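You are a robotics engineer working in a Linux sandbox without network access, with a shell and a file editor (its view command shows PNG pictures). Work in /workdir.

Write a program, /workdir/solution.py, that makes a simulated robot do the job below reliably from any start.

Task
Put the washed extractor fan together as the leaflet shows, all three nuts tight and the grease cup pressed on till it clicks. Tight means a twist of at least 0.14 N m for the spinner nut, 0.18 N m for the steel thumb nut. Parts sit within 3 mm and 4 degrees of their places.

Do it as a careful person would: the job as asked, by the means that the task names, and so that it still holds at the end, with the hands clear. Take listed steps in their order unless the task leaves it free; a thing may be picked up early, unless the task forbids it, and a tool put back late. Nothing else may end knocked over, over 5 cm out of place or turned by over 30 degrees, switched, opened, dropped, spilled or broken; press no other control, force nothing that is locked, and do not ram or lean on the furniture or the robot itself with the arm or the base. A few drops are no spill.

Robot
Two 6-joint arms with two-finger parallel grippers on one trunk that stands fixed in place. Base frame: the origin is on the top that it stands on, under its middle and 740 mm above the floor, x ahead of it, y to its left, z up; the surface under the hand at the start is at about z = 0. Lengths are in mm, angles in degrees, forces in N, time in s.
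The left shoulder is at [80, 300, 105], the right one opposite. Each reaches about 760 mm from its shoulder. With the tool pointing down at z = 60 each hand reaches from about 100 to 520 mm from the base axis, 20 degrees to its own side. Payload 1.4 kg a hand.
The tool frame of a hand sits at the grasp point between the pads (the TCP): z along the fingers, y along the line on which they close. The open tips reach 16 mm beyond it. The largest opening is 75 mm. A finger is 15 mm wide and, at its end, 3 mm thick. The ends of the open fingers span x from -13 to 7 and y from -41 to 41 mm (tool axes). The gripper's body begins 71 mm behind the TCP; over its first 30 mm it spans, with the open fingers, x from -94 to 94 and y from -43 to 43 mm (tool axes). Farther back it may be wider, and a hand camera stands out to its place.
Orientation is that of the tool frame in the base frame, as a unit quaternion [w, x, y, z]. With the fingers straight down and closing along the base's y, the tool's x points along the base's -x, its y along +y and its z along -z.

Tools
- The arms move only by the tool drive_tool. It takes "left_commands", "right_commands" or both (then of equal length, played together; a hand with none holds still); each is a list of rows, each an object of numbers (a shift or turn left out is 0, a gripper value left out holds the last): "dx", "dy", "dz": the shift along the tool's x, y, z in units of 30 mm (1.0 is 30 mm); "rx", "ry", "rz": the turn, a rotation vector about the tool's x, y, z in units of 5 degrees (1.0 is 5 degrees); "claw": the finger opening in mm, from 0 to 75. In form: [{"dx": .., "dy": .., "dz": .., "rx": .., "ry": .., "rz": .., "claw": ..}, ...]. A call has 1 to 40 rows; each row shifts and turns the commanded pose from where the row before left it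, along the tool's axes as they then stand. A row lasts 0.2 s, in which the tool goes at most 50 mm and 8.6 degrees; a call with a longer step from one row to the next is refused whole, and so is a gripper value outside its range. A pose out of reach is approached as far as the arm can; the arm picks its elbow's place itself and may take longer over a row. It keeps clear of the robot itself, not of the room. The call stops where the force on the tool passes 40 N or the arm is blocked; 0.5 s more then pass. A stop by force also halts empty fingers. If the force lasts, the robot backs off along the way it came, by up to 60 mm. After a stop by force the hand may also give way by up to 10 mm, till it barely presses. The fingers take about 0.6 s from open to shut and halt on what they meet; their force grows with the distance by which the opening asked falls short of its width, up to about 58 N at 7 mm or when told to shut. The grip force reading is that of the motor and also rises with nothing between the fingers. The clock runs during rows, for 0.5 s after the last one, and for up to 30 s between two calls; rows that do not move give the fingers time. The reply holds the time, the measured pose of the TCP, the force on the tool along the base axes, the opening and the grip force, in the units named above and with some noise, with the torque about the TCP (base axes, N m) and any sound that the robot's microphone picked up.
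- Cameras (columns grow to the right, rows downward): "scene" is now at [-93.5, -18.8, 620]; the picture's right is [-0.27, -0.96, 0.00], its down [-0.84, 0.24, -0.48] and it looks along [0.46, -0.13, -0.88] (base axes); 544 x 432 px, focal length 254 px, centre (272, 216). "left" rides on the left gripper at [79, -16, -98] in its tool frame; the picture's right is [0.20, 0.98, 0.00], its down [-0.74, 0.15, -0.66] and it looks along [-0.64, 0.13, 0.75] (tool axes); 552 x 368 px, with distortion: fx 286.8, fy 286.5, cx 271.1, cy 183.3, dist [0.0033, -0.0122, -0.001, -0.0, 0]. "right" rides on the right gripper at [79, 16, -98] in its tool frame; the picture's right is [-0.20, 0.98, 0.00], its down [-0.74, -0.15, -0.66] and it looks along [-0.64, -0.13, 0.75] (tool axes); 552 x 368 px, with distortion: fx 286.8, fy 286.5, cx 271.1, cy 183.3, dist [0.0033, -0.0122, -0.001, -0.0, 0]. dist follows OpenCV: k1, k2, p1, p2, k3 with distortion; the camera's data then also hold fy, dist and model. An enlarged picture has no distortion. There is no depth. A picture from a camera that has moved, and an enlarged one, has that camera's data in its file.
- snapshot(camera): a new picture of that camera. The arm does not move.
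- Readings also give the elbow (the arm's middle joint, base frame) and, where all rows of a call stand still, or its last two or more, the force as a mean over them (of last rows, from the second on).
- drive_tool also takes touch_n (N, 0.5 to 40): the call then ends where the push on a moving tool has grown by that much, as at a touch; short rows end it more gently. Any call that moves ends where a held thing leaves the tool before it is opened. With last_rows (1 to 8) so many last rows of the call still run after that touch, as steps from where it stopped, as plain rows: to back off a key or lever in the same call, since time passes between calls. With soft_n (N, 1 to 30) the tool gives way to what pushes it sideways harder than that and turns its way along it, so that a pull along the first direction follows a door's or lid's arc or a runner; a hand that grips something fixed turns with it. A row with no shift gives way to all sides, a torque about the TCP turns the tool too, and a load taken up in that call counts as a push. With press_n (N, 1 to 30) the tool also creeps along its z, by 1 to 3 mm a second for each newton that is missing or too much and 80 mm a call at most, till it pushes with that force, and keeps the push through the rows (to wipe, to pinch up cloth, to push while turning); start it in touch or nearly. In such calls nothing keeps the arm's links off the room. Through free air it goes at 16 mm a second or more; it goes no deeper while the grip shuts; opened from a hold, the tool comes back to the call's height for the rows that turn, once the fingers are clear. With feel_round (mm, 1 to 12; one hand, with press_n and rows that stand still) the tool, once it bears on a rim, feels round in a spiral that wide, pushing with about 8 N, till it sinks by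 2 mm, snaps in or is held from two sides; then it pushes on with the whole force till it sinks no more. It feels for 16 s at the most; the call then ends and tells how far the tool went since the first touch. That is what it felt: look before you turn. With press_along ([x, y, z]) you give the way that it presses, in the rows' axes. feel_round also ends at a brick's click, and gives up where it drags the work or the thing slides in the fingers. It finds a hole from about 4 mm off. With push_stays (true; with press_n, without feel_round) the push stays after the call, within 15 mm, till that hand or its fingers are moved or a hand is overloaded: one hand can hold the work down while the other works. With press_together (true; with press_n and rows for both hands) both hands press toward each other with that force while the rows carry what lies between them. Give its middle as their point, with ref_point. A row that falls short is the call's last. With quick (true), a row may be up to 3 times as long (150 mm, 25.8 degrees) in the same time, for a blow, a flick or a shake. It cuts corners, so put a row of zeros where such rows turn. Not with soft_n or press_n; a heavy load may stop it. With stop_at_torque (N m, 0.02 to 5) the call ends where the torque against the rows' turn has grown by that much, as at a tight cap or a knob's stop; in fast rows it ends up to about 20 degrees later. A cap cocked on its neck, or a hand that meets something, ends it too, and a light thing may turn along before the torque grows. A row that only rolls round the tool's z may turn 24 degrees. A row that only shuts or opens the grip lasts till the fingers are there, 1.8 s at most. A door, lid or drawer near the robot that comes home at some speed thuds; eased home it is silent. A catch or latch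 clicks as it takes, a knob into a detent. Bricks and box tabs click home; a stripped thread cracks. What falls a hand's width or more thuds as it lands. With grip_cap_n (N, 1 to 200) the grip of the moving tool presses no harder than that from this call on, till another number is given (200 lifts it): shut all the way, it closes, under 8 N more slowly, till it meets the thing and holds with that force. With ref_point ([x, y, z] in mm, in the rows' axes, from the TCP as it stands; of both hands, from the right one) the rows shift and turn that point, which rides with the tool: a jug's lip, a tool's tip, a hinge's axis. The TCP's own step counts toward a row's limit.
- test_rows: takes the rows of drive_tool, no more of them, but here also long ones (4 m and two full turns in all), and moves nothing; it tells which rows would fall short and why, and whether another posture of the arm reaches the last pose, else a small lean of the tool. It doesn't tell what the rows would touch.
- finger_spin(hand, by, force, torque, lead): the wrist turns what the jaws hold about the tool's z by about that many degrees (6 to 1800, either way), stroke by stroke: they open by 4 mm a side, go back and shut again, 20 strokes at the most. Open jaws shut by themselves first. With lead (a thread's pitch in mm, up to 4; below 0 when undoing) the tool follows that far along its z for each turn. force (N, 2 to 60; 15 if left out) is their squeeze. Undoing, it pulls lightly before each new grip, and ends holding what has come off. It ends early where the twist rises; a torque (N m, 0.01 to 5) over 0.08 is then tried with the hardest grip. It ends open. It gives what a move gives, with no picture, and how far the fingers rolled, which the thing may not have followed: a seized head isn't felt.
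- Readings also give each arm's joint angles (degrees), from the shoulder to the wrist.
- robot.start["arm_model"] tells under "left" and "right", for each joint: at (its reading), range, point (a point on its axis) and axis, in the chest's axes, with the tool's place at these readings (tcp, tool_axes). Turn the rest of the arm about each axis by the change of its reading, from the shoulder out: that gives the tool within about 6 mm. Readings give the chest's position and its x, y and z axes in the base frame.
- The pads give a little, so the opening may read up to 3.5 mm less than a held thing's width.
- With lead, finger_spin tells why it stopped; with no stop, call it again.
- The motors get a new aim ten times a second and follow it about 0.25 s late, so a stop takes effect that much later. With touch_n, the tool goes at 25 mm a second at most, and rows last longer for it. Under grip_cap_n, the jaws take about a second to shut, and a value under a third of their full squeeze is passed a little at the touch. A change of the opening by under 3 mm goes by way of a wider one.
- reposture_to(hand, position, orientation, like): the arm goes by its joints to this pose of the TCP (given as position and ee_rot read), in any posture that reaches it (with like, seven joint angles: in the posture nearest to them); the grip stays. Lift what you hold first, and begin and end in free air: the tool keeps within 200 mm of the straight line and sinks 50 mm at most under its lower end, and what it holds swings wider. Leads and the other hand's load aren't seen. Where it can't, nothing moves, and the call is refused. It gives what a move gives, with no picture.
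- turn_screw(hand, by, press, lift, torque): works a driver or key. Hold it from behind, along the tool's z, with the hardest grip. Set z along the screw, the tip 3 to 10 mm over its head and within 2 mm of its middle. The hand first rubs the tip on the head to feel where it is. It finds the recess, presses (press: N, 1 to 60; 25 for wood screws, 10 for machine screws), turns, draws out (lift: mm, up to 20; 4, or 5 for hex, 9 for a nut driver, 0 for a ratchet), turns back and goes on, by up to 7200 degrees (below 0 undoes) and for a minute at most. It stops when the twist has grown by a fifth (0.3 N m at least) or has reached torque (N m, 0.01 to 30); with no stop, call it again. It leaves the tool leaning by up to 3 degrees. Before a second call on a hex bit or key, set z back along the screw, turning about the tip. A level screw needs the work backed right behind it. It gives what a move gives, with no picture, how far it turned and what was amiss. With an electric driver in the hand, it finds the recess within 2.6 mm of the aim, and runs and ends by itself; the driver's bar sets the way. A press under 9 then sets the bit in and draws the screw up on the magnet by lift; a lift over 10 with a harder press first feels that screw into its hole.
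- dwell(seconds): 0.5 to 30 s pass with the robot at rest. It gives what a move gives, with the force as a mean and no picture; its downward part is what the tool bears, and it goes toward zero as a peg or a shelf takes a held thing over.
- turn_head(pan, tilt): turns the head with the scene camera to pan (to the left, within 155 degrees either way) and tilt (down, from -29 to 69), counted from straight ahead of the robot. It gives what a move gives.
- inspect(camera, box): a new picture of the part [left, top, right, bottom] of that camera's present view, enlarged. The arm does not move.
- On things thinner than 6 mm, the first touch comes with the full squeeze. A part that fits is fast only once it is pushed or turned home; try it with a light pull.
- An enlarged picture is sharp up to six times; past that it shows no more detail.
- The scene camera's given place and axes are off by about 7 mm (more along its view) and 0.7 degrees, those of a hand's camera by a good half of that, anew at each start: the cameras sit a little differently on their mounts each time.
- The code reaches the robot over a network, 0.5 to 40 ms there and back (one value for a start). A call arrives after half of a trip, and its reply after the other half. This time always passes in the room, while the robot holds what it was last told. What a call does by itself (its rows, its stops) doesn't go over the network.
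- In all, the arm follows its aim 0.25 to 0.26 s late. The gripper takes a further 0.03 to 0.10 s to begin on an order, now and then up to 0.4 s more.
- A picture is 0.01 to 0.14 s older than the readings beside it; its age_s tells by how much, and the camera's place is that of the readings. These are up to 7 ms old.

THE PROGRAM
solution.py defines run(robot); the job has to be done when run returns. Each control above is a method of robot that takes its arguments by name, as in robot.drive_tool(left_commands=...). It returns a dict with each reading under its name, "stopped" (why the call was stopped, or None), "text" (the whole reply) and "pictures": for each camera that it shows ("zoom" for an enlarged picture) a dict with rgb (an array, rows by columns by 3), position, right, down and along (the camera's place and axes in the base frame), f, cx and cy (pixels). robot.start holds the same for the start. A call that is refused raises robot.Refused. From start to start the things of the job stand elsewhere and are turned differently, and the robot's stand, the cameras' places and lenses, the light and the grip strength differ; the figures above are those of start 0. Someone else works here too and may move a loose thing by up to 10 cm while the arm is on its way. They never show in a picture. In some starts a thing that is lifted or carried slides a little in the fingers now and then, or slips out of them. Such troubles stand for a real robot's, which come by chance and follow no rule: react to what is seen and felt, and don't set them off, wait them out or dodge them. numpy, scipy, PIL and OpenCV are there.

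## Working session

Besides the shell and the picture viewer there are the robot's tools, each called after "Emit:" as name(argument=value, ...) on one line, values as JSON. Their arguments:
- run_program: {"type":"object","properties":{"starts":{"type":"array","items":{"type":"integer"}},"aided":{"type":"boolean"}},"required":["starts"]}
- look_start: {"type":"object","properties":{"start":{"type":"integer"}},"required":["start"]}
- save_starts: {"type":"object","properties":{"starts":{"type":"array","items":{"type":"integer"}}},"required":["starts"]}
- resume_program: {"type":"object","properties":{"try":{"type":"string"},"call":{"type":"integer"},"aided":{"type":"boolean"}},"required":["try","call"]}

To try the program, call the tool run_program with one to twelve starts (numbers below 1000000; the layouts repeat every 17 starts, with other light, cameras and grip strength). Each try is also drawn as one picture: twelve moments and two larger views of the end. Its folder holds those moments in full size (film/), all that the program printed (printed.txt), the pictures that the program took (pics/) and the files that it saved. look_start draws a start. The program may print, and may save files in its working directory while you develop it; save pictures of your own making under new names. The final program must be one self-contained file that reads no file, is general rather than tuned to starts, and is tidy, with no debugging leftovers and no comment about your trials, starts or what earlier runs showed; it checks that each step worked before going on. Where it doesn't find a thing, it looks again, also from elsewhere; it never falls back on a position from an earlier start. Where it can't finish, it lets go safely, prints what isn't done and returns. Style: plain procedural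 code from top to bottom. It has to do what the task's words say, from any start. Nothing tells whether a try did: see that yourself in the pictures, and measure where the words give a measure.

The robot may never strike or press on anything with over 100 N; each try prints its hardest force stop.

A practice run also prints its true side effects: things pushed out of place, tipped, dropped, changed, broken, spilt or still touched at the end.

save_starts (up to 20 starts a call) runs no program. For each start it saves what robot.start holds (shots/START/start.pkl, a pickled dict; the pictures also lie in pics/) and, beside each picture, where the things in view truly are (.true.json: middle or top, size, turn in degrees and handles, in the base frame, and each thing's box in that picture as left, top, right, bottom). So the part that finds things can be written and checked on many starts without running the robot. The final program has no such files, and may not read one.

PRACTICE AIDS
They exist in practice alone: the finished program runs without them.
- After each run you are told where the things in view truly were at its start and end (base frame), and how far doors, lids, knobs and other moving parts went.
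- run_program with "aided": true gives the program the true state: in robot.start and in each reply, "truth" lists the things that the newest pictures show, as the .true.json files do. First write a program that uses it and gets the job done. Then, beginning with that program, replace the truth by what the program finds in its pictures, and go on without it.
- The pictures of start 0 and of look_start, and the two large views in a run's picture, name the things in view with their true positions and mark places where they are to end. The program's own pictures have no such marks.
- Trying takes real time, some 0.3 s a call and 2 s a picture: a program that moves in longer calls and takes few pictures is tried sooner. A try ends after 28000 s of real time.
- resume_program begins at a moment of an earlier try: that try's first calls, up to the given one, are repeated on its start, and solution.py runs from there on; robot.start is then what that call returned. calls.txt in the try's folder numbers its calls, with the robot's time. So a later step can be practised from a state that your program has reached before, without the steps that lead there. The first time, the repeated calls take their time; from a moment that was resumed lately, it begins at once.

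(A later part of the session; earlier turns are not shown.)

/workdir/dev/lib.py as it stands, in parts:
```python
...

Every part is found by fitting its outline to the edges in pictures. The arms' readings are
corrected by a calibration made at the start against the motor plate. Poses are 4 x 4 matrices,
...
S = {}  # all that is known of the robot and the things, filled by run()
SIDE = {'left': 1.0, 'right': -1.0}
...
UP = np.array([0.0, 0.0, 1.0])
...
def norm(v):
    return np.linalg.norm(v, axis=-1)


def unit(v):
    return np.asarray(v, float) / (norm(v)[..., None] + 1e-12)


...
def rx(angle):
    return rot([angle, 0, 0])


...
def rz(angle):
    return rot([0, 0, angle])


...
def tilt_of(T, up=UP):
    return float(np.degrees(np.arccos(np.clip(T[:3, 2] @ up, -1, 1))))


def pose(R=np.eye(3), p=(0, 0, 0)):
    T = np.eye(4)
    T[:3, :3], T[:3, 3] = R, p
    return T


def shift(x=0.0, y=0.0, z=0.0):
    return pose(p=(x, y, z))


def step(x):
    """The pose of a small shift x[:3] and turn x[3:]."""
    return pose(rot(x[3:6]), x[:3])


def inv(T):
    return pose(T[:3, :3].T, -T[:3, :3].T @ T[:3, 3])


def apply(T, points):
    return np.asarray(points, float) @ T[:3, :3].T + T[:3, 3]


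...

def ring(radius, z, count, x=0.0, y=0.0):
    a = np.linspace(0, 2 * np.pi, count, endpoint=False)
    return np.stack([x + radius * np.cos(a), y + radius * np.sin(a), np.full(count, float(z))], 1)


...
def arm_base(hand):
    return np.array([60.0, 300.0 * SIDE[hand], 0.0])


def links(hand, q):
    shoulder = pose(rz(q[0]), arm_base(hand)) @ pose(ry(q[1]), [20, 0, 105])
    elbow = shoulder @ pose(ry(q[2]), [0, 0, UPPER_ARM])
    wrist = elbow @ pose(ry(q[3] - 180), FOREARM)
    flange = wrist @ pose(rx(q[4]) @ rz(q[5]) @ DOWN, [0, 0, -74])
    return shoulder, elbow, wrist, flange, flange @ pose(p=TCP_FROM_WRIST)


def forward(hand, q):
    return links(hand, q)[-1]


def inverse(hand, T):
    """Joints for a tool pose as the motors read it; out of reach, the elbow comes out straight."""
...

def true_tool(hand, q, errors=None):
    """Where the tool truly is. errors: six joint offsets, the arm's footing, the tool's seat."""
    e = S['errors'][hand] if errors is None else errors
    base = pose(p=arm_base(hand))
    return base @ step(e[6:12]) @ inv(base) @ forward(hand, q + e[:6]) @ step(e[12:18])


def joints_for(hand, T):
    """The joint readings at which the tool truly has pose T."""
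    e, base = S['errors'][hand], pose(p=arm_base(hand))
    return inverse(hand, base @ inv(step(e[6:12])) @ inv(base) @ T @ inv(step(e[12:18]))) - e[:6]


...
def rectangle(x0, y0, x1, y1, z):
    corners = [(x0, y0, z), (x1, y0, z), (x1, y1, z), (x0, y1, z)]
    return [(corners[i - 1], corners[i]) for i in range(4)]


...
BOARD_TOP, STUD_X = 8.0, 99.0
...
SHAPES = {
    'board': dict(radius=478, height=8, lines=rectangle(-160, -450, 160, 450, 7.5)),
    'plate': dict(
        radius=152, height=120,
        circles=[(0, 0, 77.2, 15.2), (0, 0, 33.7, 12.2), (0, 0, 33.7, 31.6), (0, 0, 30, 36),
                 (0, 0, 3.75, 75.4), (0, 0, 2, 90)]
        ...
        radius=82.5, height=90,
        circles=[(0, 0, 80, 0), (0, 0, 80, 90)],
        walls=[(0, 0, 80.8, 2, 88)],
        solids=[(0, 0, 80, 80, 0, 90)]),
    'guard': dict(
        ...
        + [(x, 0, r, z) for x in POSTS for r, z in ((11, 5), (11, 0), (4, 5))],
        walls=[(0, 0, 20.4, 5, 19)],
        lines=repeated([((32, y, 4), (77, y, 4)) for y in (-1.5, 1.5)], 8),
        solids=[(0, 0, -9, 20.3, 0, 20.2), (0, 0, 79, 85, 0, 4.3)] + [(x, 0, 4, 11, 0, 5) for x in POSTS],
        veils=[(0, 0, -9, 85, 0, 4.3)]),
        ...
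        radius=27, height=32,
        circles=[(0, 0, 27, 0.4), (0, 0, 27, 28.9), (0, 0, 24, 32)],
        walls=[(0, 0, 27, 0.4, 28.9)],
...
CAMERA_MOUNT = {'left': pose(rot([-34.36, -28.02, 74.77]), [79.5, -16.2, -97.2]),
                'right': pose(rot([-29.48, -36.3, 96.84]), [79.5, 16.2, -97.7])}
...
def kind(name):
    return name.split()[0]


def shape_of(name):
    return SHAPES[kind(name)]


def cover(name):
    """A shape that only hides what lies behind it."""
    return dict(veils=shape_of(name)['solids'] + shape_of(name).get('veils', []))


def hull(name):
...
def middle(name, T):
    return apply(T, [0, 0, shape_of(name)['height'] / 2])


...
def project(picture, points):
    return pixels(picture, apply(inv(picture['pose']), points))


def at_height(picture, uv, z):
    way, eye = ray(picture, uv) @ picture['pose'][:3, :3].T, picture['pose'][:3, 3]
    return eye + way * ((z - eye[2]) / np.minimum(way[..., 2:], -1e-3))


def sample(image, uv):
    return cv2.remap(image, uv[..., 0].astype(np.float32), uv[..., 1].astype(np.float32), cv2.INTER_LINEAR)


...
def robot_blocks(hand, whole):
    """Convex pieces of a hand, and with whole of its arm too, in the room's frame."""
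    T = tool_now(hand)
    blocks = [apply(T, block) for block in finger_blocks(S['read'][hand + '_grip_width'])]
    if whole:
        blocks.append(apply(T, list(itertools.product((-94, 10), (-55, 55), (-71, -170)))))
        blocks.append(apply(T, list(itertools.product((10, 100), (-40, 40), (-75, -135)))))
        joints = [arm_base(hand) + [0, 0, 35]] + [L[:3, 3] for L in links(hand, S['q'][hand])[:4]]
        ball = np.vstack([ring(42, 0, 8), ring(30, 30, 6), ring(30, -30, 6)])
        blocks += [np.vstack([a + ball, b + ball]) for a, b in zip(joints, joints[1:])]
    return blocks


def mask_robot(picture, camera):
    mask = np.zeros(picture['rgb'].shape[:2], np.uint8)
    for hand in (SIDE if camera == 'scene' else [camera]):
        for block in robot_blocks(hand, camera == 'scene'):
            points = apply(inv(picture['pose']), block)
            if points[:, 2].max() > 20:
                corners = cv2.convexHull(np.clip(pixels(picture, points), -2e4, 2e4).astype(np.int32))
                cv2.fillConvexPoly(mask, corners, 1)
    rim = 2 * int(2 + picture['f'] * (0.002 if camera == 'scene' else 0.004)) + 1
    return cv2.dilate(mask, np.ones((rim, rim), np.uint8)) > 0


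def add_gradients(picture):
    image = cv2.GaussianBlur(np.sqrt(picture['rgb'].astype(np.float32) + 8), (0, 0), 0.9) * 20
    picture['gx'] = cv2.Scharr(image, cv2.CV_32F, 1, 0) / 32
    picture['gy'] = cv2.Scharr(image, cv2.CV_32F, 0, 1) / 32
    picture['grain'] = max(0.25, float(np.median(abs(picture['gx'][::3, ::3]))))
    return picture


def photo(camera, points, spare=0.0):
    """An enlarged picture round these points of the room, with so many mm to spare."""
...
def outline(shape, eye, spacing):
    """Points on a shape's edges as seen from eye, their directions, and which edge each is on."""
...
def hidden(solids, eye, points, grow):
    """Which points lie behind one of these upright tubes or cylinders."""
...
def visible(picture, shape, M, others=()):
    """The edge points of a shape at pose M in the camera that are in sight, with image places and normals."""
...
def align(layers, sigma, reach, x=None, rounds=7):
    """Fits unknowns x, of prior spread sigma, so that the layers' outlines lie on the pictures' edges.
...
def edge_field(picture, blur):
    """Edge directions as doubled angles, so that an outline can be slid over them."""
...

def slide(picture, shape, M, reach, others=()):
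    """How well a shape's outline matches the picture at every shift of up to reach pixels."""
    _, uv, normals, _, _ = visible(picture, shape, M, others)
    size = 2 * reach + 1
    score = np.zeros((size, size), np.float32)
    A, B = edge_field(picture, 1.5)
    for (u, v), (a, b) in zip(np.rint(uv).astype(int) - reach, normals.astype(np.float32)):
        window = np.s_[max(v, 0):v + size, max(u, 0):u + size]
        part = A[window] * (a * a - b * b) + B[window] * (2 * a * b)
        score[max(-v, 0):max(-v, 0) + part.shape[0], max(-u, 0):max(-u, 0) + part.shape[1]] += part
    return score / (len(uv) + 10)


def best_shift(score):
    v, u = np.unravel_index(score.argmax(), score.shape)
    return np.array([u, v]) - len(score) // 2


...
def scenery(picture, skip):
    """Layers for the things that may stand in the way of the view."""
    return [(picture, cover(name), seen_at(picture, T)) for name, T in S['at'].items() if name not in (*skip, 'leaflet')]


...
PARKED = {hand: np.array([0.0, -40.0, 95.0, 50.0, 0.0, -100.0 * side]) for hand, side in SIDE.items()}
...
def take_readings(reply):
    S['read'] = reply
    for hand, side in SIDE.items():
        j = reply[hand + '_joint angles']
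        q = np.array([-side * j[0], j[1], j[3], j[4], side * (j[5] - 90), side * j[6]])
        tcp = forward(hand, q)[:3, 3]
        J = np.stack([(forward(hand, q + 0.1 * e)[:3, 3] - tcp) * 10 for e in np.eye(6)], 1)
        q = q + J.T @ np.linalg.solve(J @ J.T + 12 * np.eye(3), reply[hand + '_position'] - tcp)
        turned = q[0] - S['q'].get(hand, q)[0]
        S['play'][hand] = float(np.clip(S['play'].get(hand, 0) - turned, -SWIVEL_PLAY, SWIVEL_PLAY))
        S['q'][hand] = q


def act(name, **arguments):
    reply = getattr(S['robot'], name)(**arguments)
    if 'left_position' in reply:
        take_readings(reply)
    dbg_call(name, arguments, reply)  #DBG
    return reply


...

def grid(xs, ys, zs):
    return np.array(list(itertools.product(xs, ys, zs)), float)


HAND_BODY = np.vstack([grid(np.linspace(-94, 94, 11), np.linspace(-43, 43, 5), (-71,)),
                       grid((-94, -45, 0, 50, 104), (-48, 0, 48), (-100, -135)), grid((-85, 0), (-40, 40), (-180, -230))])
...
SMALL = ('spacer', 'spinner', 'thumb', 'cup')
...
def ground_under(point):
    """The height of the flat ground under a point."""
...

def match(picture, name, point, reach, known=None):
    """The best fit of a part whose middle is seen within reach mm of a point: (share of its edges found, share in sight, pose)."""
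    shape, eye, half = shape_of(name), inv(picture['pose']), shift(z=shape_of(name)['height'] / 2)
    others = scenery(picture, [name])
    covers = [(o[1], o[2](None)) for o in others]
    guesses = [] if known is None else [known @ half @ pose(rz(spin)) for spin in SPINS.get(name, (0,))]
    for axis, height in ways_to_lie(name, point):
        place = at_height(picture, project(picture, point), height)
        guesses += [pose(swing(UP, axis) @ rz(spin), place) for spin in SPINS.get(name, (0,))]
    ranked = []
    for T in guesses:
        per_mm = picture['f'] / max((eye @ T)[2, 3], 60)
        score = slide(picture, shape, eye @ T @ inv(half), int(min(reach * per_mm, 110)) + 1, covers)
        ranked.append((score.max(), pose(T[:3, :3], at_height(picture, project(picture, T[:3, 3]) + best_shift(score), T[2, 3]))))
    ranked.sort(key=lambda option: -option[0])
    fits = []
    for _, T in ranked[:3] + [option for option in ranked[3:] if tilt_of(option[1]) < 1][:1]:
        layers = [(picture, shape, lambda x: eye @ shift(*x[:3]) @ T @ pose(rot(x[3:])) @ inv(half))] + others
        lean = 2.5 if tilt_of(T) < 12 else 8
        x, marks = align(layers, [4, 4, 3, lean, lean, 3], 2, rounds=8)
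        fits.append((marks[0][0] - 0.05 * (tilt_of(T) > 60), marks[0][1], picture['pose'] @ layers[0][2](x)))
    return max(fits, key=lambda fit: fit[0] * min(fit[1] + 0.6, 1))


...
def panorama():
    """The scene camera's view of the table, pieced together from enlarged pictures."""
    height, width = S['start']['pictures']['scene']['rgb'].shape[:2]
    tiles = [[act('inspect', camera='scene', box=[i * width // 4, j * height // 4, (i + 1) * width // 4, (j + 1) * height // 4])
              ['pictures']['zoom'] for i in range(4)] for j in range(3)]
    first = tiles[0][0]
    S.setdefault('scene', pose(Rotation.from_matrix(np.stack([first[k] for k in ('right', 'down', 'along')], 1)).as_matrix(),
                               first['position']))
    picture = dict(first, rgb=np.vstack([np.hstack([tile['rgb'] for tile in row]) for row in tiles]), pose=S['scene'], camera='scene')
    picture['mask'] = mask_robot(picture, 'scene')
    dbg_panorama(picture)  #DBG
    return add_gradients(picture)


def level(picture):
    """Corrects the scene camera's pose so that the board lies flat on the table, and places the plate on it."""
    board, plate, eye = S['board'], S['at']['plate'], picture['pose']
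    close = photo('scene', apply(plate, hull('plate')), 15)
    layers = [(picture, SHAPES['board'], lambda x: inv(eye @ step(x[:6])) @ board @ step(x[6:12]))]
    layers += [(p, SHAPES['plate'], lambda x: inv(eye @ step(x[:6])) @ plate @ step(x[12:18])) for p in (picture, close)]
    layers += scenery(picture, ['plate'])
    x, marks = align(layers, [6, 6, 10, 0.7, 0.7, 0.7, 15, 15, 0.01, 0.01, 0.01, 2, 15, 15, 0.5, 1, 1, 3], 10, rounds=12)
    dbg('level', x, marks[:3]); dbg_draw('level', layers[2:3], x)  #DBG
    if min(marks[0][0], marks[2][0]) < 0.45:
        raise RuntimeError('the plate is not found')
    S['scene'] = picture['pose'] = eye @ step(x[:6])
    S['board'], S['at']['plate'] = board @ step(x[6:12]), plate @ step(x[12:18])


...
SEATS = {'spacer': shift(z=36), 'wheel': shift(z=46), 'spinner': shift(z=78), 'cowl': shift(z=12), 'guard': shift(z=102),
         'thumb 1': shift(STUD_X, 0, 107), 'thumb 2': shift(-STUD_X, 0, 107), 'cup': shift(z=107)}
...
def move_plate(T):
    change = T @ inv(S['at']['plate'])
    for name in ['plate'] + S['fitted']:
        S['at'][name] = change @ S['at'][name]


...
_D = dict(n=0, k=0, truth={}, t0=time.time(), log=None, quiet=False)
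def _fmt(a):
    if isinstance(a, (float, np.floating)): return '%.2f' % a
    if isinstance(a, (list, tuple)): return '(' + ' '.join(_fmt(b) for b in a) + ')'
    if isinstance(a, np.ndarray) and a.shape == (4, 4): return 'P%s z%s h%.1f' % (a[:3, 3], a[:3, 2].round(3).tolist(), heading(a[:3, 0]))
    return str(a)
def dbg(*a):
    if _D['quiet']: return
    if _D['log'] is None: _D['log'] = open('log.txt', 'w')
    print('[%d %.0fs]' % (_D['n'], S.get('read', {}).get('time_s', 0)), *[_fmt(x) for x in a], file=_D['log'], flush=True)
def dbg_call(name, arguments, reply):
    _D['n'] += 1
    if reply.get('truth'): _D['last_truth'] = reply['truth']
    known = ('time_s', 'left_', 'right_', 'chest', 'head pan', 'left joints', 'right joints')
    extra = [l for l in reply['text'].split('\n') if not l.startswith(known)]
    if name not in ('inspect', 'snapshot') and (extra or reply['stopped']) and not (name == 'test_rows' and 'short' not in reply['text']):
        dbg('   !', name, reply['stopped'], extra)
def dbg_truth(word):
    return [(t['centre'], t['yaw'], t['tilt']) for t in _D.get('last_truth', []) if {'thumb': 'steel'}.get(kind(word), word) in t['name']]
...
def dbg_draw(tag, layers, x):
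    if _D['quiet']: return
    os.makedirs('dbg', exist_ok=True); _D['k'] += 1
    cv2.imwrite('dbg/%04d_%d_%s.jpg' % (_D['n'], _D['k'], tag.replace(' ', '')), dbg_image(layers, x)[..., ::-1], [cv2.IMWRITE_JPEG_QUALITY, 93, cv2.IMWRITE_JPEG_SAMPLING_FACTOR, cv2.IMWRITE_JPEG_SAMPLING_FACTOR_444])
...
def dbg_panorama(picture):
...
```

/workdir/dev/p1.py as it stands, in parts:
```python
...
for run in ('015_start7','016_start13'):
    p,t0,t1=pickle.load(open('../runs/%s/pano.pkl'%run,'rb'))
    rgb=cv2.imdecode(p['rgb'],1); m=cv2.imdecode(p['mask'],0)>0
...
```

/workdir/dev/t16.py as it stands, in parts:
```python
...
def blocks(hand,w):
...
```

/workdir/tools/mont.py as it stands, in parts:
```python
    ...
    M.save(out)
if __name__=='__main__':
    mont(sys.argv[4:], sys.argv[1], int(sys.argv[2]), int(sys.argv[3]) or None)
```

View /tmp/a.png

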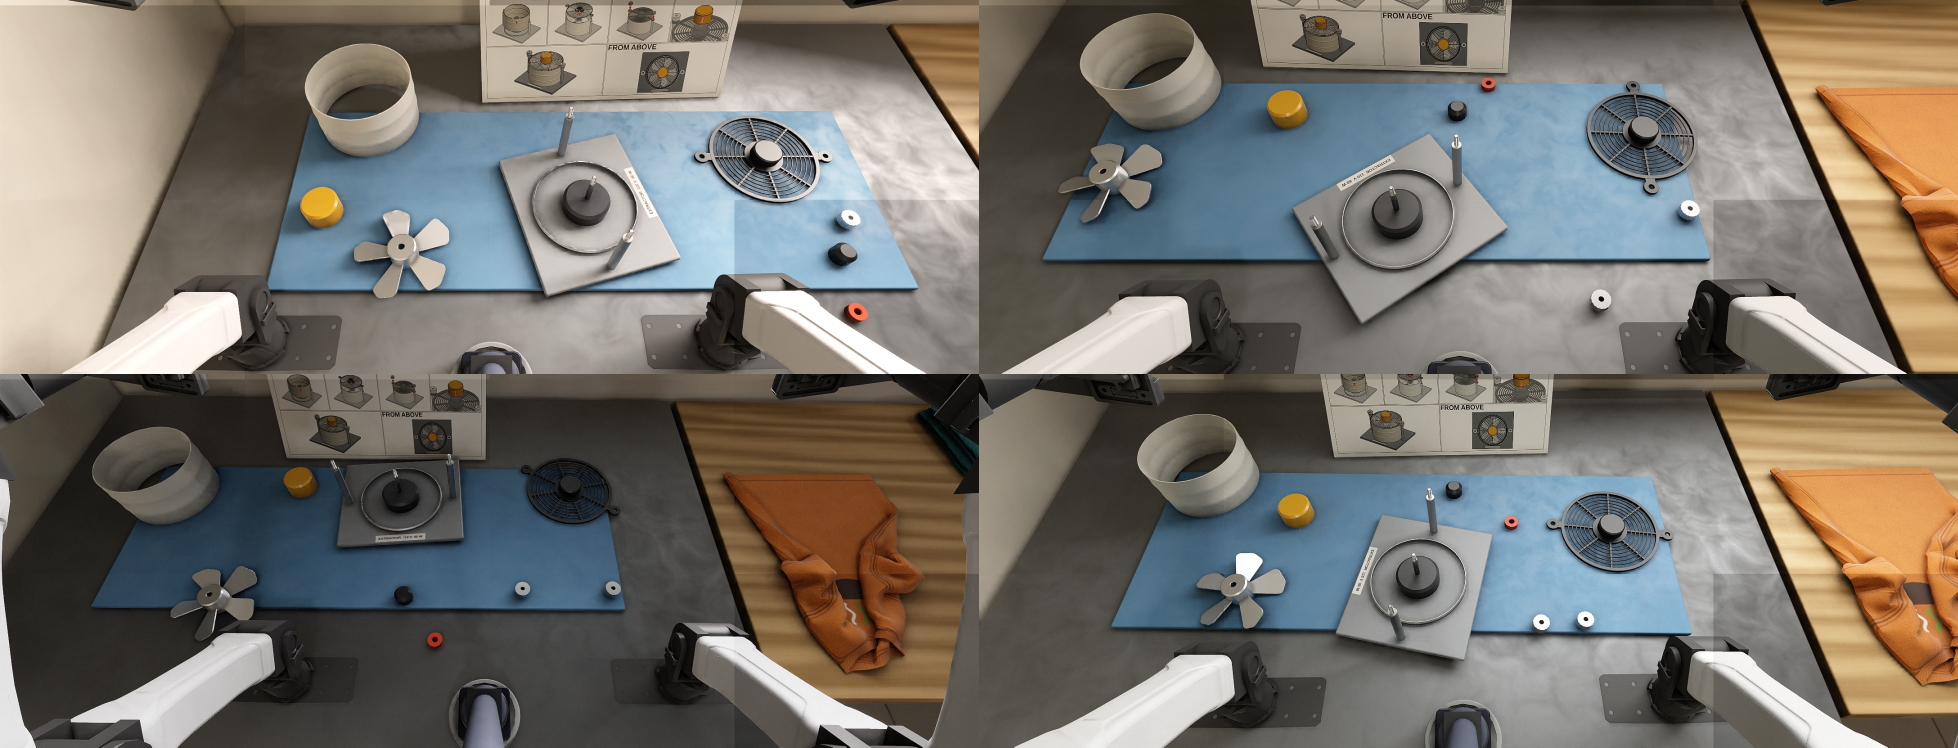

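```bash
cd /workdir/src; cat > 60_survey.py <<'E'
# ---------------------------------------------------------------- finding the things

BY_SIZE = ('cowl', 'guard', 'wheel', 'cup', 'spacer', 'spinner', 'thumb 1', 'thumb 2')


def panorama():
    """The scene camera's view of the table, pieced together from enlarged pictures."""
    height, width = S['start']['pictures']['scene']['rgb'].shape[:2]
    boxes = [[[i * width // 4, j * height // 4, (i + 1) * width // 4, (j + 1) * height // 4] for i in range(4)] for j in range(3)]
    tiles = [[add_gradients(dict(act('inspect', camera='scene', box=box)['pictures']['zoom'])) for box in row] for row in boxes]
    first = tiles[0][0]
    axes = Rotation.from_matrix(np.stack([first[axis] for axis in ('right', 'down', 'along')], 1))
    S.setdefault('scene', pose(axes.as_matrix(), first['position']))
    picture = dict(first, pose=S['scene'], camera='scene', grain=np.median([tile['grain'] for row in tiles for tile in row]))
    for layer in ('rgb', 'gx', 'gy'):
        picture[layer] = np.vstack([np.hstack([tile[layer] for tile in row]) for row in tiles])
    picture['mask'] = mask_robot(picture)
    dbg_panorama(picture)  #DBG
    return picture


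def table_grid(pitch, z):
    return np.stack(np.meshgrid(np.arange(-80.0, 760, pitch), np.arange(-780.0, 780, pitch), [z]), -1)[:, :, 0]


def sweep(picture, shape, places):
    """How well a shape's circles and lines match the picture, with the shape at each of these places."""
    points, ways, _ = outline(dict(shape, walls=()), UP, shape['radius'] / 4)
    eye = inv(picture['pose'])
    seen = apply(eye, places).astype(np.float32)
    pitch = norm(places[0, 1] - places[0, 0])
    A, B = edge_field(picture, max(1.5, round(0.55 * pitch * picture['f'] / picture['pose'][2, 3])))
    score = np.zeros(places.shape[:2], np.float32)
    for point, way in zip(np.float32(points @ eye[:3, :3].T), np.float32(ways @ eye[:3, :3].T)):
        depth = np.maximum(seen[..., 2] + point[2], 5)
        x, y = (seen[..., 0] + point[0]) / depth, (seen[..., 1] + point[1]) / depth
        a, b = way[1] - y * way[2], x * way[2] - way[0]
        uv = np.stack([x * picture['f'] + picture['cx'], y * picture['f'] + picture['cy']], -1)
        score += (sample(A, uv) * (a * a - b * b) + sample(B, uv) * 2 * a * b) / (a * a + b * b + 1e-6)
    return score / len(points)


def peaks(score, places, apart):
    """The places at which the score is highest within so many steps, the best first."""
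    top = (score >= cv2.dilate(score, np.ones((2 * apart + 1, 2 * apart + 1), np.uint8))) & (score > 0.01)
    return places[top][np.argsort(-score[top])][:400]


def find_board(picture):
    places = table_grid(4, BOARD_TOP)
    red, green, blue = np.moveaxis(sample(picture['rgb'], project(picture, places)).astype(np.float32), -1, 0)
    bluish = np.float32((blue > 1.2 * red + 3) & (blue > green))
    options = []
    for yaw in range(-20, 21):
        x, y = np.meshgrid(np.arange(-320, 321, 4), np.arange(-480, 481, 4))
        inside = (abs(np.stack([x, y], -1) @ rz(yaw)[:2, :2]) < [160, 450]).all(-1)
        score = cv2.filter2D(bluish, -1, np.float32(inside / inside.sum()), borderType=cv2.BORDER_CONSTANT)
        options.append((score.max(), pose(rz(yaw), places.reshape(-1, 3)[score.argmax()] * [1, 1, 0])))
    share, S['board'] = max(options, key=lambda option: option[0])
    dbg('board', share, S['board'])  #DBG
    if share < 0.3:
        raise RuntimeError('the board is not found')


def find_plate(picture):
    """Finds the plate roughly: its middle by the rings that show on it, then its turn by its outline."""
    top = next((name for name in ('guard', 'cowl') if name in S['fitted']), 'plate')
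    lift = 0 if top == 'plate' else SEATS[top][2, 3]
    rings = dict(radius=60, circles=[(0, 0, r, z + lift) for x, _, r, z in SHAPES[top]['circles'] if x == 0 and r > 15])
    places, eye, options = table_grid(3, BOARD_TOP), inv(picture['pose']), []
    for place, yaw in itertools.product(peaks(sweep(picture, rings, places), places, 8)[:4], range(0, 360, 3)):
        M = eye @ pose(rz(yaw), place)
        score = slide(picture, SHAPES['plate'], M, 8, [(cover(name), M @ SEATS[name]) for name in S['fitted']], 3)
        options.append((score.max(), pose(rz(yaw), at_height(picture, project(picture, place) + best_shift(score), BOARD_TOP))))
    if not options:
        raise RuntimeError('the plate is not found')
    return max(options, key=lambda option: option[0])[1]


def level(picture, plate):
    """Corrects the scene camera's pose so that the board lies flat on the table, and places the plate on it."""
    board, eye = S['board'], picture['pose']
    close = photo('scene', apply(plate, hull('plate')), 15)
    layers = [(picture, SHAPES['board'], lambda x: inv(eye @ step(x[:6])) @ board @ step(x[6:12]))]
    layers += [(p, SHAPES['plate'], lambda x: inv(eye @ step(x[:6])) @ plate @ step(x[12:18])) for p in (picture, close)]
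    x, marks = align(layers, [6, 6, 10, 0.7, 0.7, 0.7, 15, 15, 0.01, 0.01, 0.01, 2, 15, 15, 0.5, 1, 1, 3], 10, rounds=12)
    dbg('level', x, marks[:3]); dbg_draw('level', layers[2:3], x)  #DBG
    if min(marks[0][0], marks[2][0]) < 0.45:
        raise RuntimeError('the plate is not found')
    S['scene'] = picture['pose'] = eye @ step(x[:6])
    S['board'], S['at']['plate'] = board @ step(x[6:12]), plate @ step(x[12:18])


def find_leaflet(picture):
    """Finds the leaflet, which leans back behind the board, so that the hands keep off it."""
    places, options = table_grid(6, 0), []
    for yaw in range(-9, 10, 3):
        T = pose(S['board'][:3, :3] @ rz(yaw - 90) @ rx(62))
        score = sweep(picture, dict(radius=120, lines=apply(T, SHAPES['leaflet']['lines'])), places)
        score *= apply(inv(S['board']), places)[..., 0] > 120
        options.append((score.max(), shift(*places.reshape(-1, 3)[score.argmax()]) @ T))
    S['at']['leaflet'] = max(options, key=lambda option: option[0])[1]
    dbg('leaflet', [o[0] for o in options], S['at']['leaflet'], dbg_truth('leaflet'))  #DBG


def check_plate(picture):
    """Makes sure that the plate is where it was, and finds it again if it is not."""
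    for again in (False, True):
        plate = find_plate(picture) if again else S['at']['plate']
        if (inv(plate) @ S['at']['plate'])[0, 0] < 0:
            plate = plate @ pose(rz(180))
        layers = [(picture, cover(name), lambda x, name=name: inv(picture['pose']) @ plate @ step(x) @ SEATS[name]) for name in S['fitted']]
        layers.append((picture, SHAPES['plate'], lambda x: inv(picture['pose']) @ plate @ step(x)))
        x, marks = align(layers, [4, 4, 0.1, 1 if again else 0.1, 1 if again else 0.1, 2], 4, rounds=8)
        dbg('plate', x, marks[-1], dbg_truth('plate'))  #DBG
        if marks[-1][0] > 0.55:
            return move_plate(plate @ step(x)) if again or abs(x).max() > 0.8 else None
    raise RuntimeError('the plate is not found')


def search(picture, name):
    """Looks for a loose part all over a picture; gives its pose or None."""
    shape, eye = shape_of(name), picture['pose'][:3, 3]
    grounds = [BOARD_TOP / 2] + [ground_under(S['at']['plate'][:3, 3])] * ('guard' in S['fitted'])
    fits = []
    for ground in grounds:
        places = table_grid(2 if kind(name) in SMALL or name == 'wheel' else 4, ground)
        rings = dict(radius=min(shape['radius'], 40), circles=[circle for circle in shape['circles'] if circle[0] == 0])
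        points = peaks(sweep(picture, rings, places), places, 5) + UP * shape['height'] / 2
        points = points[has_colour(picture, name, points) & ~covered(points, eye, name)]
        for point in [point for point in points if abs(ground_under(point) - ground) < 30][:5]:
            fits.append(match(picture, name, point, 14 if name == 'cowl' else 6))
            dbg('  try', name, point, fits[-1])  #DBG
            if fits[-1][0] > 0.9 and fits[-1][1] > 0.9:
                break
    return max([fit for fit in fits if sure(picture, name, fit)], key=lambda fit: fit[0], default=[None] * 3)[2]


def review(picture, wanted):
    """Checks the loose parts' places against a picture, and looks for those that are not known."""
    loose = [name for name in BY_SIZE if name not in S['fitted'] and name not in S['held'].values()]
    lost = []
    for name in [name for name in loose if name in S['at'] and picture['camera'] == 'scene']:
        fit = match(picture, name, middle(name, S['at'][name]), 5, S['at'][name])
        if sure(picture, name, fit):
            S['at'][name] = fit[2]
        elif visible(picture, shape_of(name), inv(picture['pose']) @ S['at'][name], covers(picture, name))[-1] > 0.6:
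            dbg('lost', name, fit)  #DBG
            lost.append(name)
            del S['at'][name]
    for name in [name for name in loose if name not in S['at'] and name in (*wanted, *lost)]:
        T = search(picture, name)
        dbg('found', name, T, dbg_truth(name))  #DBG
        if T is not None:
            S['at'][name] = T
E
python3 - <<'E'
import re
def sub(f,a,b):
    s=open(f).read(); assert a in s,(f,a); open(f,'w').write(s.replace(a,b,1))
sub('20_models.py',"""    'plate': dict(
""","""    'leaflet': dict(lines=rectangle(-210, 0, 210, 297, 0)),
    'plate': dict(
""")
sub('20_models.py',"circles=[(0, 0, 80, 0), (0, 0, 80, 90)],","circles=[(0, 0, 80, 0), (0, 0, 80, 90), (0, 0, 78.5, 90)],")
sub('20_models.py',"solids=[(0, 0, 80, 80, 0, 90)]),","solids=[(0, 0, 78.5, 80, 0, 90)]),")
sub('20_models.py',"walls=[(0, 0, 20.4, 5, 19)],","walls=[(0, 0, 22, 5, 18)],")
sub('20_models.py',"solids=[(0, 0, -9, 20.3, 0, 20.2), (0, 0, 79","solids=[(0, 0, -9, 22, 0, 18), (0, 0, -9, 20.3, 0, 20.2), (0, 0, 79")
sub('20_models.py',"circles=[(0, 0, 27, 0.4), (0, 0, 27, 28.9), (0, 0, 24, 32)],","circles=[(0, 0, 27, 0.4), (0, 0, 27, 28.9), (0, 0, 24, 32), (0, 0, 22.4, 0.4)],")
sub('30_vision.py',"""        blocks.append(apply(T, list(itertools.product((-94, 10), (-55, 55), (-71, -170)))))
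        blocks.append(apply(T, list(itertools.product((10, 100), (-40, 40), (-75, -135)))))
        joints = [arm_base(hand) + [0, 0, 35]] + [L[:3, 3] for L in links(hand, S['q'][hand])[:4]]
""","""        eye, cube = T @ CAMERA_MOUNT[hand], grid((-4, 4), (-4, 4), (-4, 4))
        blocks += [apply(T, grid((-94, 6), (-45, 45), (-66, -84))), apply(eye, grid((-11, 11), (-11, 11), (-3, -28))),
                   apply(T, np.vstack([ring(32, z, 10, -44) for z in (-84, -200)])),
                   np.vstack([apply(eye, cube - 15 * UP), apply(T, cube + [-20, 0, -105])])]
        frames = links(hand, S['q'][hand] + S['errors'][hand][:6])[:4]
        joints = apply(footing(hand, S['errors'][hand]), [arm_base(hand) + 35 * UP] + [frame[:3, 3] for frame in frames])
""")
sub('30_vision.py',"""def mask_robot(picture, camera):
    mask = np.zeros(picture['rgb'].shape[:2], np.uint8)
""","""def mask_robot(picture):
    camera, mask = picture['camera'], np.zeros(picture['rgb'].shape[:2], np.uint8)
""")
sub('30_vision.py',"mask_robot(picture, camera)","mask_robot(picture)")
sub('30_vision.py',"def slide(picture, shape, M, reach, others=()):","def slide(picture, shape, M, reach, others=(), blur=1.5):")
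sub('30_vision.py',"A, B = edge_field(picture, 1.5)","A, B = edge_field(picture, blur)")
sub('10_geom.py','''def true_tool(hand, q, errors=None):''','''def footing(hand, errors):
    base = pose(p=arm_base(hand))
    return base @ step(errors[6:12]) @ inv(base)


def true_tool(hand, q, errors=None):''')
sub('10_geom.py','''    base = pose(p=arm_base(hand))
    return base @ step(e[6:12]) @ inv(base) @ forward(hand, q + e[:6]) @ step(e[12:18])''','''    return footing(hand, e) @ forward(hand, q + e[:6]) @ step(e[12:18])''')
sub('10_geom.py','''    e, base = S['errors'][hand], pose(p=arm_base(hand))
    return inverse(hand, base @ inv(step(e[6:12])) @ inv(base) @ T''','''    e = S['errors'][hand]
    return inverse(hand, inv(footing(hand, e)) @ T''')
sub('10_geom.py','''def ring(''','''def grid(xs, ys, zs):
    return np.array(list(itertools.product(xs, ys, zs)), float)


def ring(''')
sub('40_motion.py','''def grid(xs, ys, zs):
    return np.array(list(itertools.product(xs, ys, zs)), float)


''','')
sub('55_rest.py','''def match(''','''def covers(picture, name):
    return [(shape, place(None)) for _, shape, place in scenery(picture, [name])]


def covered(points, eye, name):
    """Which of these points are in or behind something other than the named part."""
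    out = np.zeros(len(points), bool)
    for other, T in S['at'].items():
        local, origin = apply(inv(T), points), apply(inv(T), eye)
        if other == 'leaflet':
            x, y, _ = (local + (origin - local) * (local[:, 2:] / (local[:, 2:] - origin[2]))).T
            out |= (local[:, 2] < 0) & (abs(x) < 215) & (y < 302)
        elif other != name:
            out |= hidden(cover(other)['veils'], origin, local, 2)
    return out


def has_colour(picture, name, points):
    """Whether the picture shows the part's colour round each of these points."""
    around = ring(min(0.7 * shape_of(name)['radius'], 14), 0, 16)
    if not len(points):
        return np.zeros(0, bool)
    red, green, blue = np.median(sample(picture['rgb'], project(picture, points[:, None] + around)), 1).T + 4
    reddish, orange = red > 1.6 * green, (red > 1.1 * green) & (green > 1.6 * blue)
    if name in ('spacer', 'cup'):
        return orange if name == 'cup' else reddish & ~orange
    return ~(reddish | orange)


def sure(picture, name, fit):
    found, share, T = fit
    return found > 0.6 and share > 0.4 and has_colour(picture, name, middle(name, T)[None])[0]


def match(''')
sub('55_rest.py','''    others = scenery(picture, [name])
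    covers = [(o[1], o[2](None)) for o in others]
''','''    others, in_front = scenery(picture, [name]), covers(picture, name)
''')
sub('55_rest.py',"+ 1, covers)","+ 1, in_front)")
E
./build.sh x_common.py x_t1.py; cd ../dev; cat > d1.py <<'E'
from devtools import *
import lib, time
words=dict(plate='plate', spacer='spacer', wheel='wheel', cowl='cowl', guard='guard', spinner='spinner', thumb='steel', cup='cup', board='board', leaflet='leaflet')
verbose='-v' in sys.argv
if verbose: lib.dbg=lambda *a: print(*[lib._fmt(x) for x in a])
def load(f):
    p,t0,t1=pickle.load(open(f,'rb'))[:3]
    S.clear(); S.update(q=dict(PARKED),play={h:0 for h in SIDE},errors={h:np.zeros(18) for h in SIDE},mount=dict(CAMERA_MOUNT),at={},held={h:None for h in SIDE},fitted=[],read={'left_grip_width':75,'right_grip_width':75},scene=p['pose'])
    p['rgb']=cv2.imdecode(p['rgb'],1)
    H,W=p['rgb'].shape[:2]
    tiles=[[add_gradients(dict(rgb=p['rgb'][j*H//3:(j+1)*H//3,i*W//4:(i+1)*W//4])) for i in range(4)] for j in range(3)]
    for k in ('gx','gy'): p[k]=np.vstack([np.hstack([t[k] for t in r]) for r in tiles])
    p['grain']=np.median([t['grain'] for r in tiles for t in r])
    p['mask']=mask_robot(p)
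    truth=list(t1 or [])+[t for t in (t0 or []) if all(norm(np.subtract(t['centre'],u['centre']))>5 for u in (t1 or []))]
    lib._D['last_truth']=truth
    lib.photo=lambda *a: dict(p)
    return p,truth
if __name__=='__main__':
  for f in [f for a in sys.argv[1:] if a[0]!='-' for f in sorted(glob.glob('../runs/%s/pano.pkl'%a))]:
    p,truth=load(f); t=time.time()
    find_board(p); level(p,find_plate(p)); find_leaflet(p); t1=time.time()-t
    review(p,BY_SIZE); t2=time.time()-t
    out=[]
    for n in ('plate','leaflet')+BY_SIZE:
        if n not in S['at']: out.append('%s:MISSING'%n); continue
        T=S['at'][n]; c=middle(n,T) if n!='leaflet' else T[:3,3]+96*unit(T[:3,1]*[1,1,0])
        d=min((np.array(u['centre'])-c for u in truth if words[kind(n)] in u['name']),key=norm,default=np.zeros(3))
        fit=match(p,n,c,3,T) if n in BY_SIZE else (0,0)
        out.append('%s(%d,%d t%d %d)'%(n[:3],d[0],d[1],tilt_of(T),fit[0]*100))
    print(f.split('/')[2],'%.0f %.0fs'%(t1,t2),' '.join(out),flush=True)
E
python3 d1.py -v 015_start7
```

```text
1651 ../solution.py
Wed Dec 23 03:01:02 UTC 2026
board 0.71 P[328. 104.   0.] z[0.0, 0.0, 1.0] h0.0
level [ 0.42  0.37 11.74 -0.46 -0.03  0.08 -2.79  6.27 -0.    0.    0.    0.34  8.22  4.06  0.42  0.11  0.04 -1.03] ((0.74 1.00) (0.90 1.00) (0.90 1.00))
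leaflet (0.18 0.20 0.25 0.30 0.32 0.32 0.26) P[550. 120.   0.] z[-0.878, -0.097, 0.469] h-83.7 (((627.00 123.00 133.00) -87.00 0))
  try cowl [444. 512.  49.] (0.96 1.00 P[433.7  501.33  12.56] z[0.067, 0.059, 0.996] h-0.1)
found cowl P[433.7  501.33  12.56] z[0.067, 0.059, 0.996] h-0.1 (((440.00 505.00 52.00) -91.00 5))
  try guard [ 444. -264.   14.] (0.91 1.00 P[ 440.93 -264.54    9.74] z[0.001, 0.001, 1.0] h100.8)
found guard P[ 440.93 -264.54    9.74] z[0.001, 0.001, 1.0] h100.8 (((433.00 -267.00 18.00) -80.00 0))
  try wheel [218. 326.  20.] (0.92 0.98 P[215.95 322.14   9.15] z[-0.003, 0.001, 1.0] h37.7)
found wheel P[215.95 322.14   9.15] z[-0.003, 0.001, 1.0] h37.7 (((217.00 318.00 24.00) -35.00 0))
  try cup [448. 350.  20.] (0.90 1.00 P[443.98 347.1    9.36] z[-0.013, -0.008, 1.0] h-0.0)
found cup P[443.98 347.1    9.36] z[-0.013, -0.008, 1.0] h-0.0 (((442.00 344.00 24.00) -157.00 0))
  try spacer [180. -20.   9.] (0.91 1.00 P[178.92 -19.16   7.55] z[0.003, -0.003, 1.0] h0.0)
found spacer P[178.92 -19.16   7.55] z[0.003, -0.003, 1.0] h0.0 (((172.00 -20.00 13.00) 112.00 0))
  try spinner [ 430. -100.   14.] (0.97 1.00 P[427.25 -99.53   8.39] z[-0.016, 0.007, 1.0] h0.0)
found spinner P[427.25 -99.53   8.39] z[-0.016, 0.007, 1.0] h0.0 (((420.00 -102.00 18.00) -75.00 0))
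  try thumb 1 [170.  84.  12.] (0.96 1.00 P[177.89  87.25  12.67] z[-0.652, -0.233, 0.721] h-6.8)
found thumb 1 P[177.89  87.25  12.67] z[-0.652, -0.233, 0.721] h-6.8 (((163.00 83.00 16.00) 19.00 0) ((279.00 -241.00 16.00) -38.00 0))
  try thumb 2 [ 290. -242.   12.] (0.82 1.00 P[ 287.63 -240.32    8.11] z[-0.017, -0.002, 1.0] h-0.0)
  try thumb 2 [24. -4. 12.] (0.33 1.00 P[29.25 -0.99  4.26] z[-0.512, -0.3, 0.805] h-2.9)
  try thumb 2 [316.  80.  12.] (0.51 0.76 P[311.83  85.28  25.48] z[-0.547, -0.444, 0.71] h-10.0)
  try thumb 2 [174. 296.  12.] (0.45 0.96 P[174.47 295.2   13.15] z[-0.152, -0.719, 0.678] h-4.2)
  try thumb 2 [544. 104.  12.] (0.63 0.90 P[529.16 100.36   3.51] z[0.663, 0.249, 0.706] h-7.2)
found thumb 2 P[ 287.63 -240.32    8.11] z[-0.017, -0.002, 1.0] h-0.0 (((163.00 83.00 16.00) 19.00 0) ((279.00 -241.00 16.00) -38.00 0))
015_start7 7 17s pla(-5,-2 t0 0) lea(-18,-7 t61 0) cow(3,1 t5 96) gua(-7,-2 t0 91) whe(1,-4 t0 91) cup(-1,-2 t0 91) spa(-6,0 t0 91) spi(-7,-2 t1 96) thu(-9,-2 t43 96) thu(-8,0 t0 82)
```

```bash
cd /workdir/dev; cat > d2.py <<'E'
from d1 import *
for run in ('015_start7','016_start13','015_start1','016_start5'):
    p,truth=load('../runs/%s/pano.pkl'%run)
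    find_board(p); level(p,find_plate(p))
    t=[u for u in truth if 'leaflet' in u['name']][0]; c=t['centre']
    d=S['at']['plate'][:3,3]-[u for u in truth if 'plate' in u['name']][0]['centre']
    best=[]
    for tilt in (52,54,56,58,60,62,65,70):
      for L in (275,285,297,310,320,328):
        T=pose(rz(t['yaw']),[c[0]+d[0],c[1]+d[1],0])@shift(y=-96)@pose(rx(tilt))
        layers=[(p,dict(lines=rectangle(-210,0,210,L,0)),lambda x: inv(p['pose'])@shift(*x[:3])@pose(p=T[:3,3])@pose(rz(x[3])@T[:3,:3]))]
        x,m=align(layers,[20,20,2,3],15,rounds=12)
        best.append((m[0][0],tilt,L,x))
    print(run,t['size'],sorted(best,key=lambda b:-b[0])[:3])
E
python3 d2.py & python3 d1.py '011*' '015_start[148]' '016*'; wait
```

```text
011_start0 7 18s pla(5,0 t0 0) lea(0,0 t62 0) cow(10,2 t0 94) gua(2,2 t0 96) whe(6,5 t0 93) cup(6,2 t0 91) spa(2,5 t0 92) spi(2,3 t0 90) thu(1,3 t0 90) thumb 2:MISSING
015_start7 [420.0, 193.0, 265.0] [(0.975, 58, 275, array([ 23.79,   5.74, -10.31,   0.61])), (0.975, 60, 275, array([ 9.51, -0.92, -4.41,  0.59])), (0.9416666666666667, 58, 297, array([10.98, -1.03,  5.76,  0.59]))]
016_start13 [420.0, 193.0, 265.0] [(0.9743589743589743, 60, 275, array([10.15, -2.86, -3.82, -0.47])), (0.9333333333333333, 60, 297, array([ 15.01, -11.45,   3.34,  -0.45])), (0.9, 62, 297, array([18.01, -2.94,  0.98, -0.44]))]
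015_start1 [420.0, 193.0, 265.0] [(0.9875, 58, 275, array([ 9.16, -1.04, -9.22,  0.06])), (0.9666666666666667, 58, 297, array([13.16, -1.19, -1.57,  0.02])), (0.9458333333333333, 60, 275, array([-2.93,  0.9 , -4.72, -0.28]))]
016_start5 [420.0, 193.0, 265.0] [(0.9786324786324786, 60, 275, array([ 8.9 ,  5.93, -4.14, -0.51])), (0.9625, 60, 297, array([13.98,  6.23,  3.06, -0.5 ])), (0.905982905982906, 58, 275, array([ 6.16,  5.81, -1.8 , -0.34]))]
015_start1 8 20s pla(13,-9 t1 0) lea(11,-10 t62 0) cow(18,-6 t0 95) gua(13,-10 t1 95) whe(11,-8 t0 94) cup(15,-9 t0 94) spa(16,-10 t1 91) spi(16,-9 t0 93) thu(12,-8 t1 96) thu(13,-9 t0 91)
015_start4 15 41s pla(5,0 t0 0) lea(-6,-1 t61 0) cow(14,4 t3 98) gua(4,0 t0 91) whe(11,6 t0 94) cup(7,0 t1 87) spacer:MISSING spi(6,1 t179 90) thu(5,2 t0 95) thu(0,3 t47 88)
015_start8 13 42s pla(0,-9 t0 0) lea(-8,-16 t62 0) cow(7,-7 t0 95) gua(-3,-9 t0 94) whe(0,-6 t0 92) cup(1,-11 t1 93) spa(-3,-9 t0 95) spi(-1,-10 t1 94) thu(0,-7 t1 89) thu(-2,-7 t0 88)
016_start13 10 39s pla(7,21 t0 0) lea(-4,27 t61 0) cow(3,25 t4 98) gua(11,23 t0 92) whe(2,15 t0 89) cup(6,18 t0 86) spa(9,19 t24 83) spi(14,19 t0 84) thu(11,18 t0 92) thu(10,21 t0 90)
016_start2 12 39s pla(-18,-5 t0 0) lea(0,0 t62 0) cow(-13,-1 t0 97) gua(-17,-5 t0 90) whe(-18,-8 t0 91) cup(-17,-5 t0 90) spa(-18,-4 t0 89) spi(-15,-3 t179 87) thu(-24,-3 t51 90) thu(-115,-189 t52 93)
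016_start3 12 36s pla(10,0 t1 0) lea(1,-2 t61 0) cow(14,2 t0 95) gua(9,-1 t0 94) whe(11,2 t0 95) cup(4,-5 t1 92) spa(9,-1 t0 91) spi(11,-1 t179 90) thu(10,0 t0 90) thu(9,-1 t0 87)
016_start4 10 35s pla(5,0 t0 0) lea(-6,-1 t61 0) cow(14,4 t3 97) gua(4,0 t0 91) whe(11,5 t0 94) cup(7,0 t1 88) spacer:MISSING spi(4,2 t0 93) thu(0,3 t45 90) thu(0,3 t49 88)
016_start5 9 34s pla(-3,9 t0 0) lea(-16,7 t62 0) cow(-2,15 t0 97) gua(0,10 t0 92) whe(-1,11 t0 94) cup(-4,8 t1 85) spacer:MISSING spi(0,12 t178 89) thu(-6,8 t43 91) thu(0,9 t1 83)
016_start6 13 48s pla(-7,2 t0 0) lea(-17,3 t62 0) cow(0,4 t4 97) gua(-9,3 t0 89) whe(-1,0 t0 93) cup(-6,3 t0 90) spa(-8,2 t0 90) spi(-6,1 t179 87) thu(45,-217 t56 89) thu(-8,4 t0 83)
```

```bash
cd /workdir/dev; cat > d3.py <<'E'
from d1 import *
rows=[]
for run in sys.argv[1:]:
    p,truth=load('../runs/%s/pano.pkl'%run)
    find_board(p); level(p,find_plate(p)); find_leaflet(p); review(p,BY_SIZE)
    pickle.dump(dict(S),open('/tmp/S_%s.pkl'%run,'wb'))
    d=S['at']['plate'][:3,3]-[u for u in truth if 'plate' in u['name']][0]['centre']; d[2]=0
    row=[]
    for n in ('spacer','spinner','thumb 1','thumb 2'):
        c=middle(n,S['at'][n]) if n in S['at'] else [u['centre'] for u in truth if words[kind(n)] in u['name']][0]+d
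        u,v=project(p,c).astype(int); k=4
        im=cv2.resize(p['rgb'][v-36:v+36,u-36:u+36],None,fx=k,fy=k,interpolation=cv2.INTER_CUBIC)
        im=(255*(im/255)**.6).astype(np.uint8)
        if n in S['at']:
            for a,b in visible(p,shape_of(n),inv(p['pose'])@S['at'][n])[1]: cv2.circle(im,(int((a-u+36.5)*k),int((b-v+36.5)*k)),2,(0,255,0),-1)
        row.append(im)
    rows.append(np.hstack(row))
cv2.imwrite('/tmp/a.png',np.vstack(rows)[...,::-1])
E
python3 d3.py 016_start2 016_start4 016_start6
```

```text
(no output)
```

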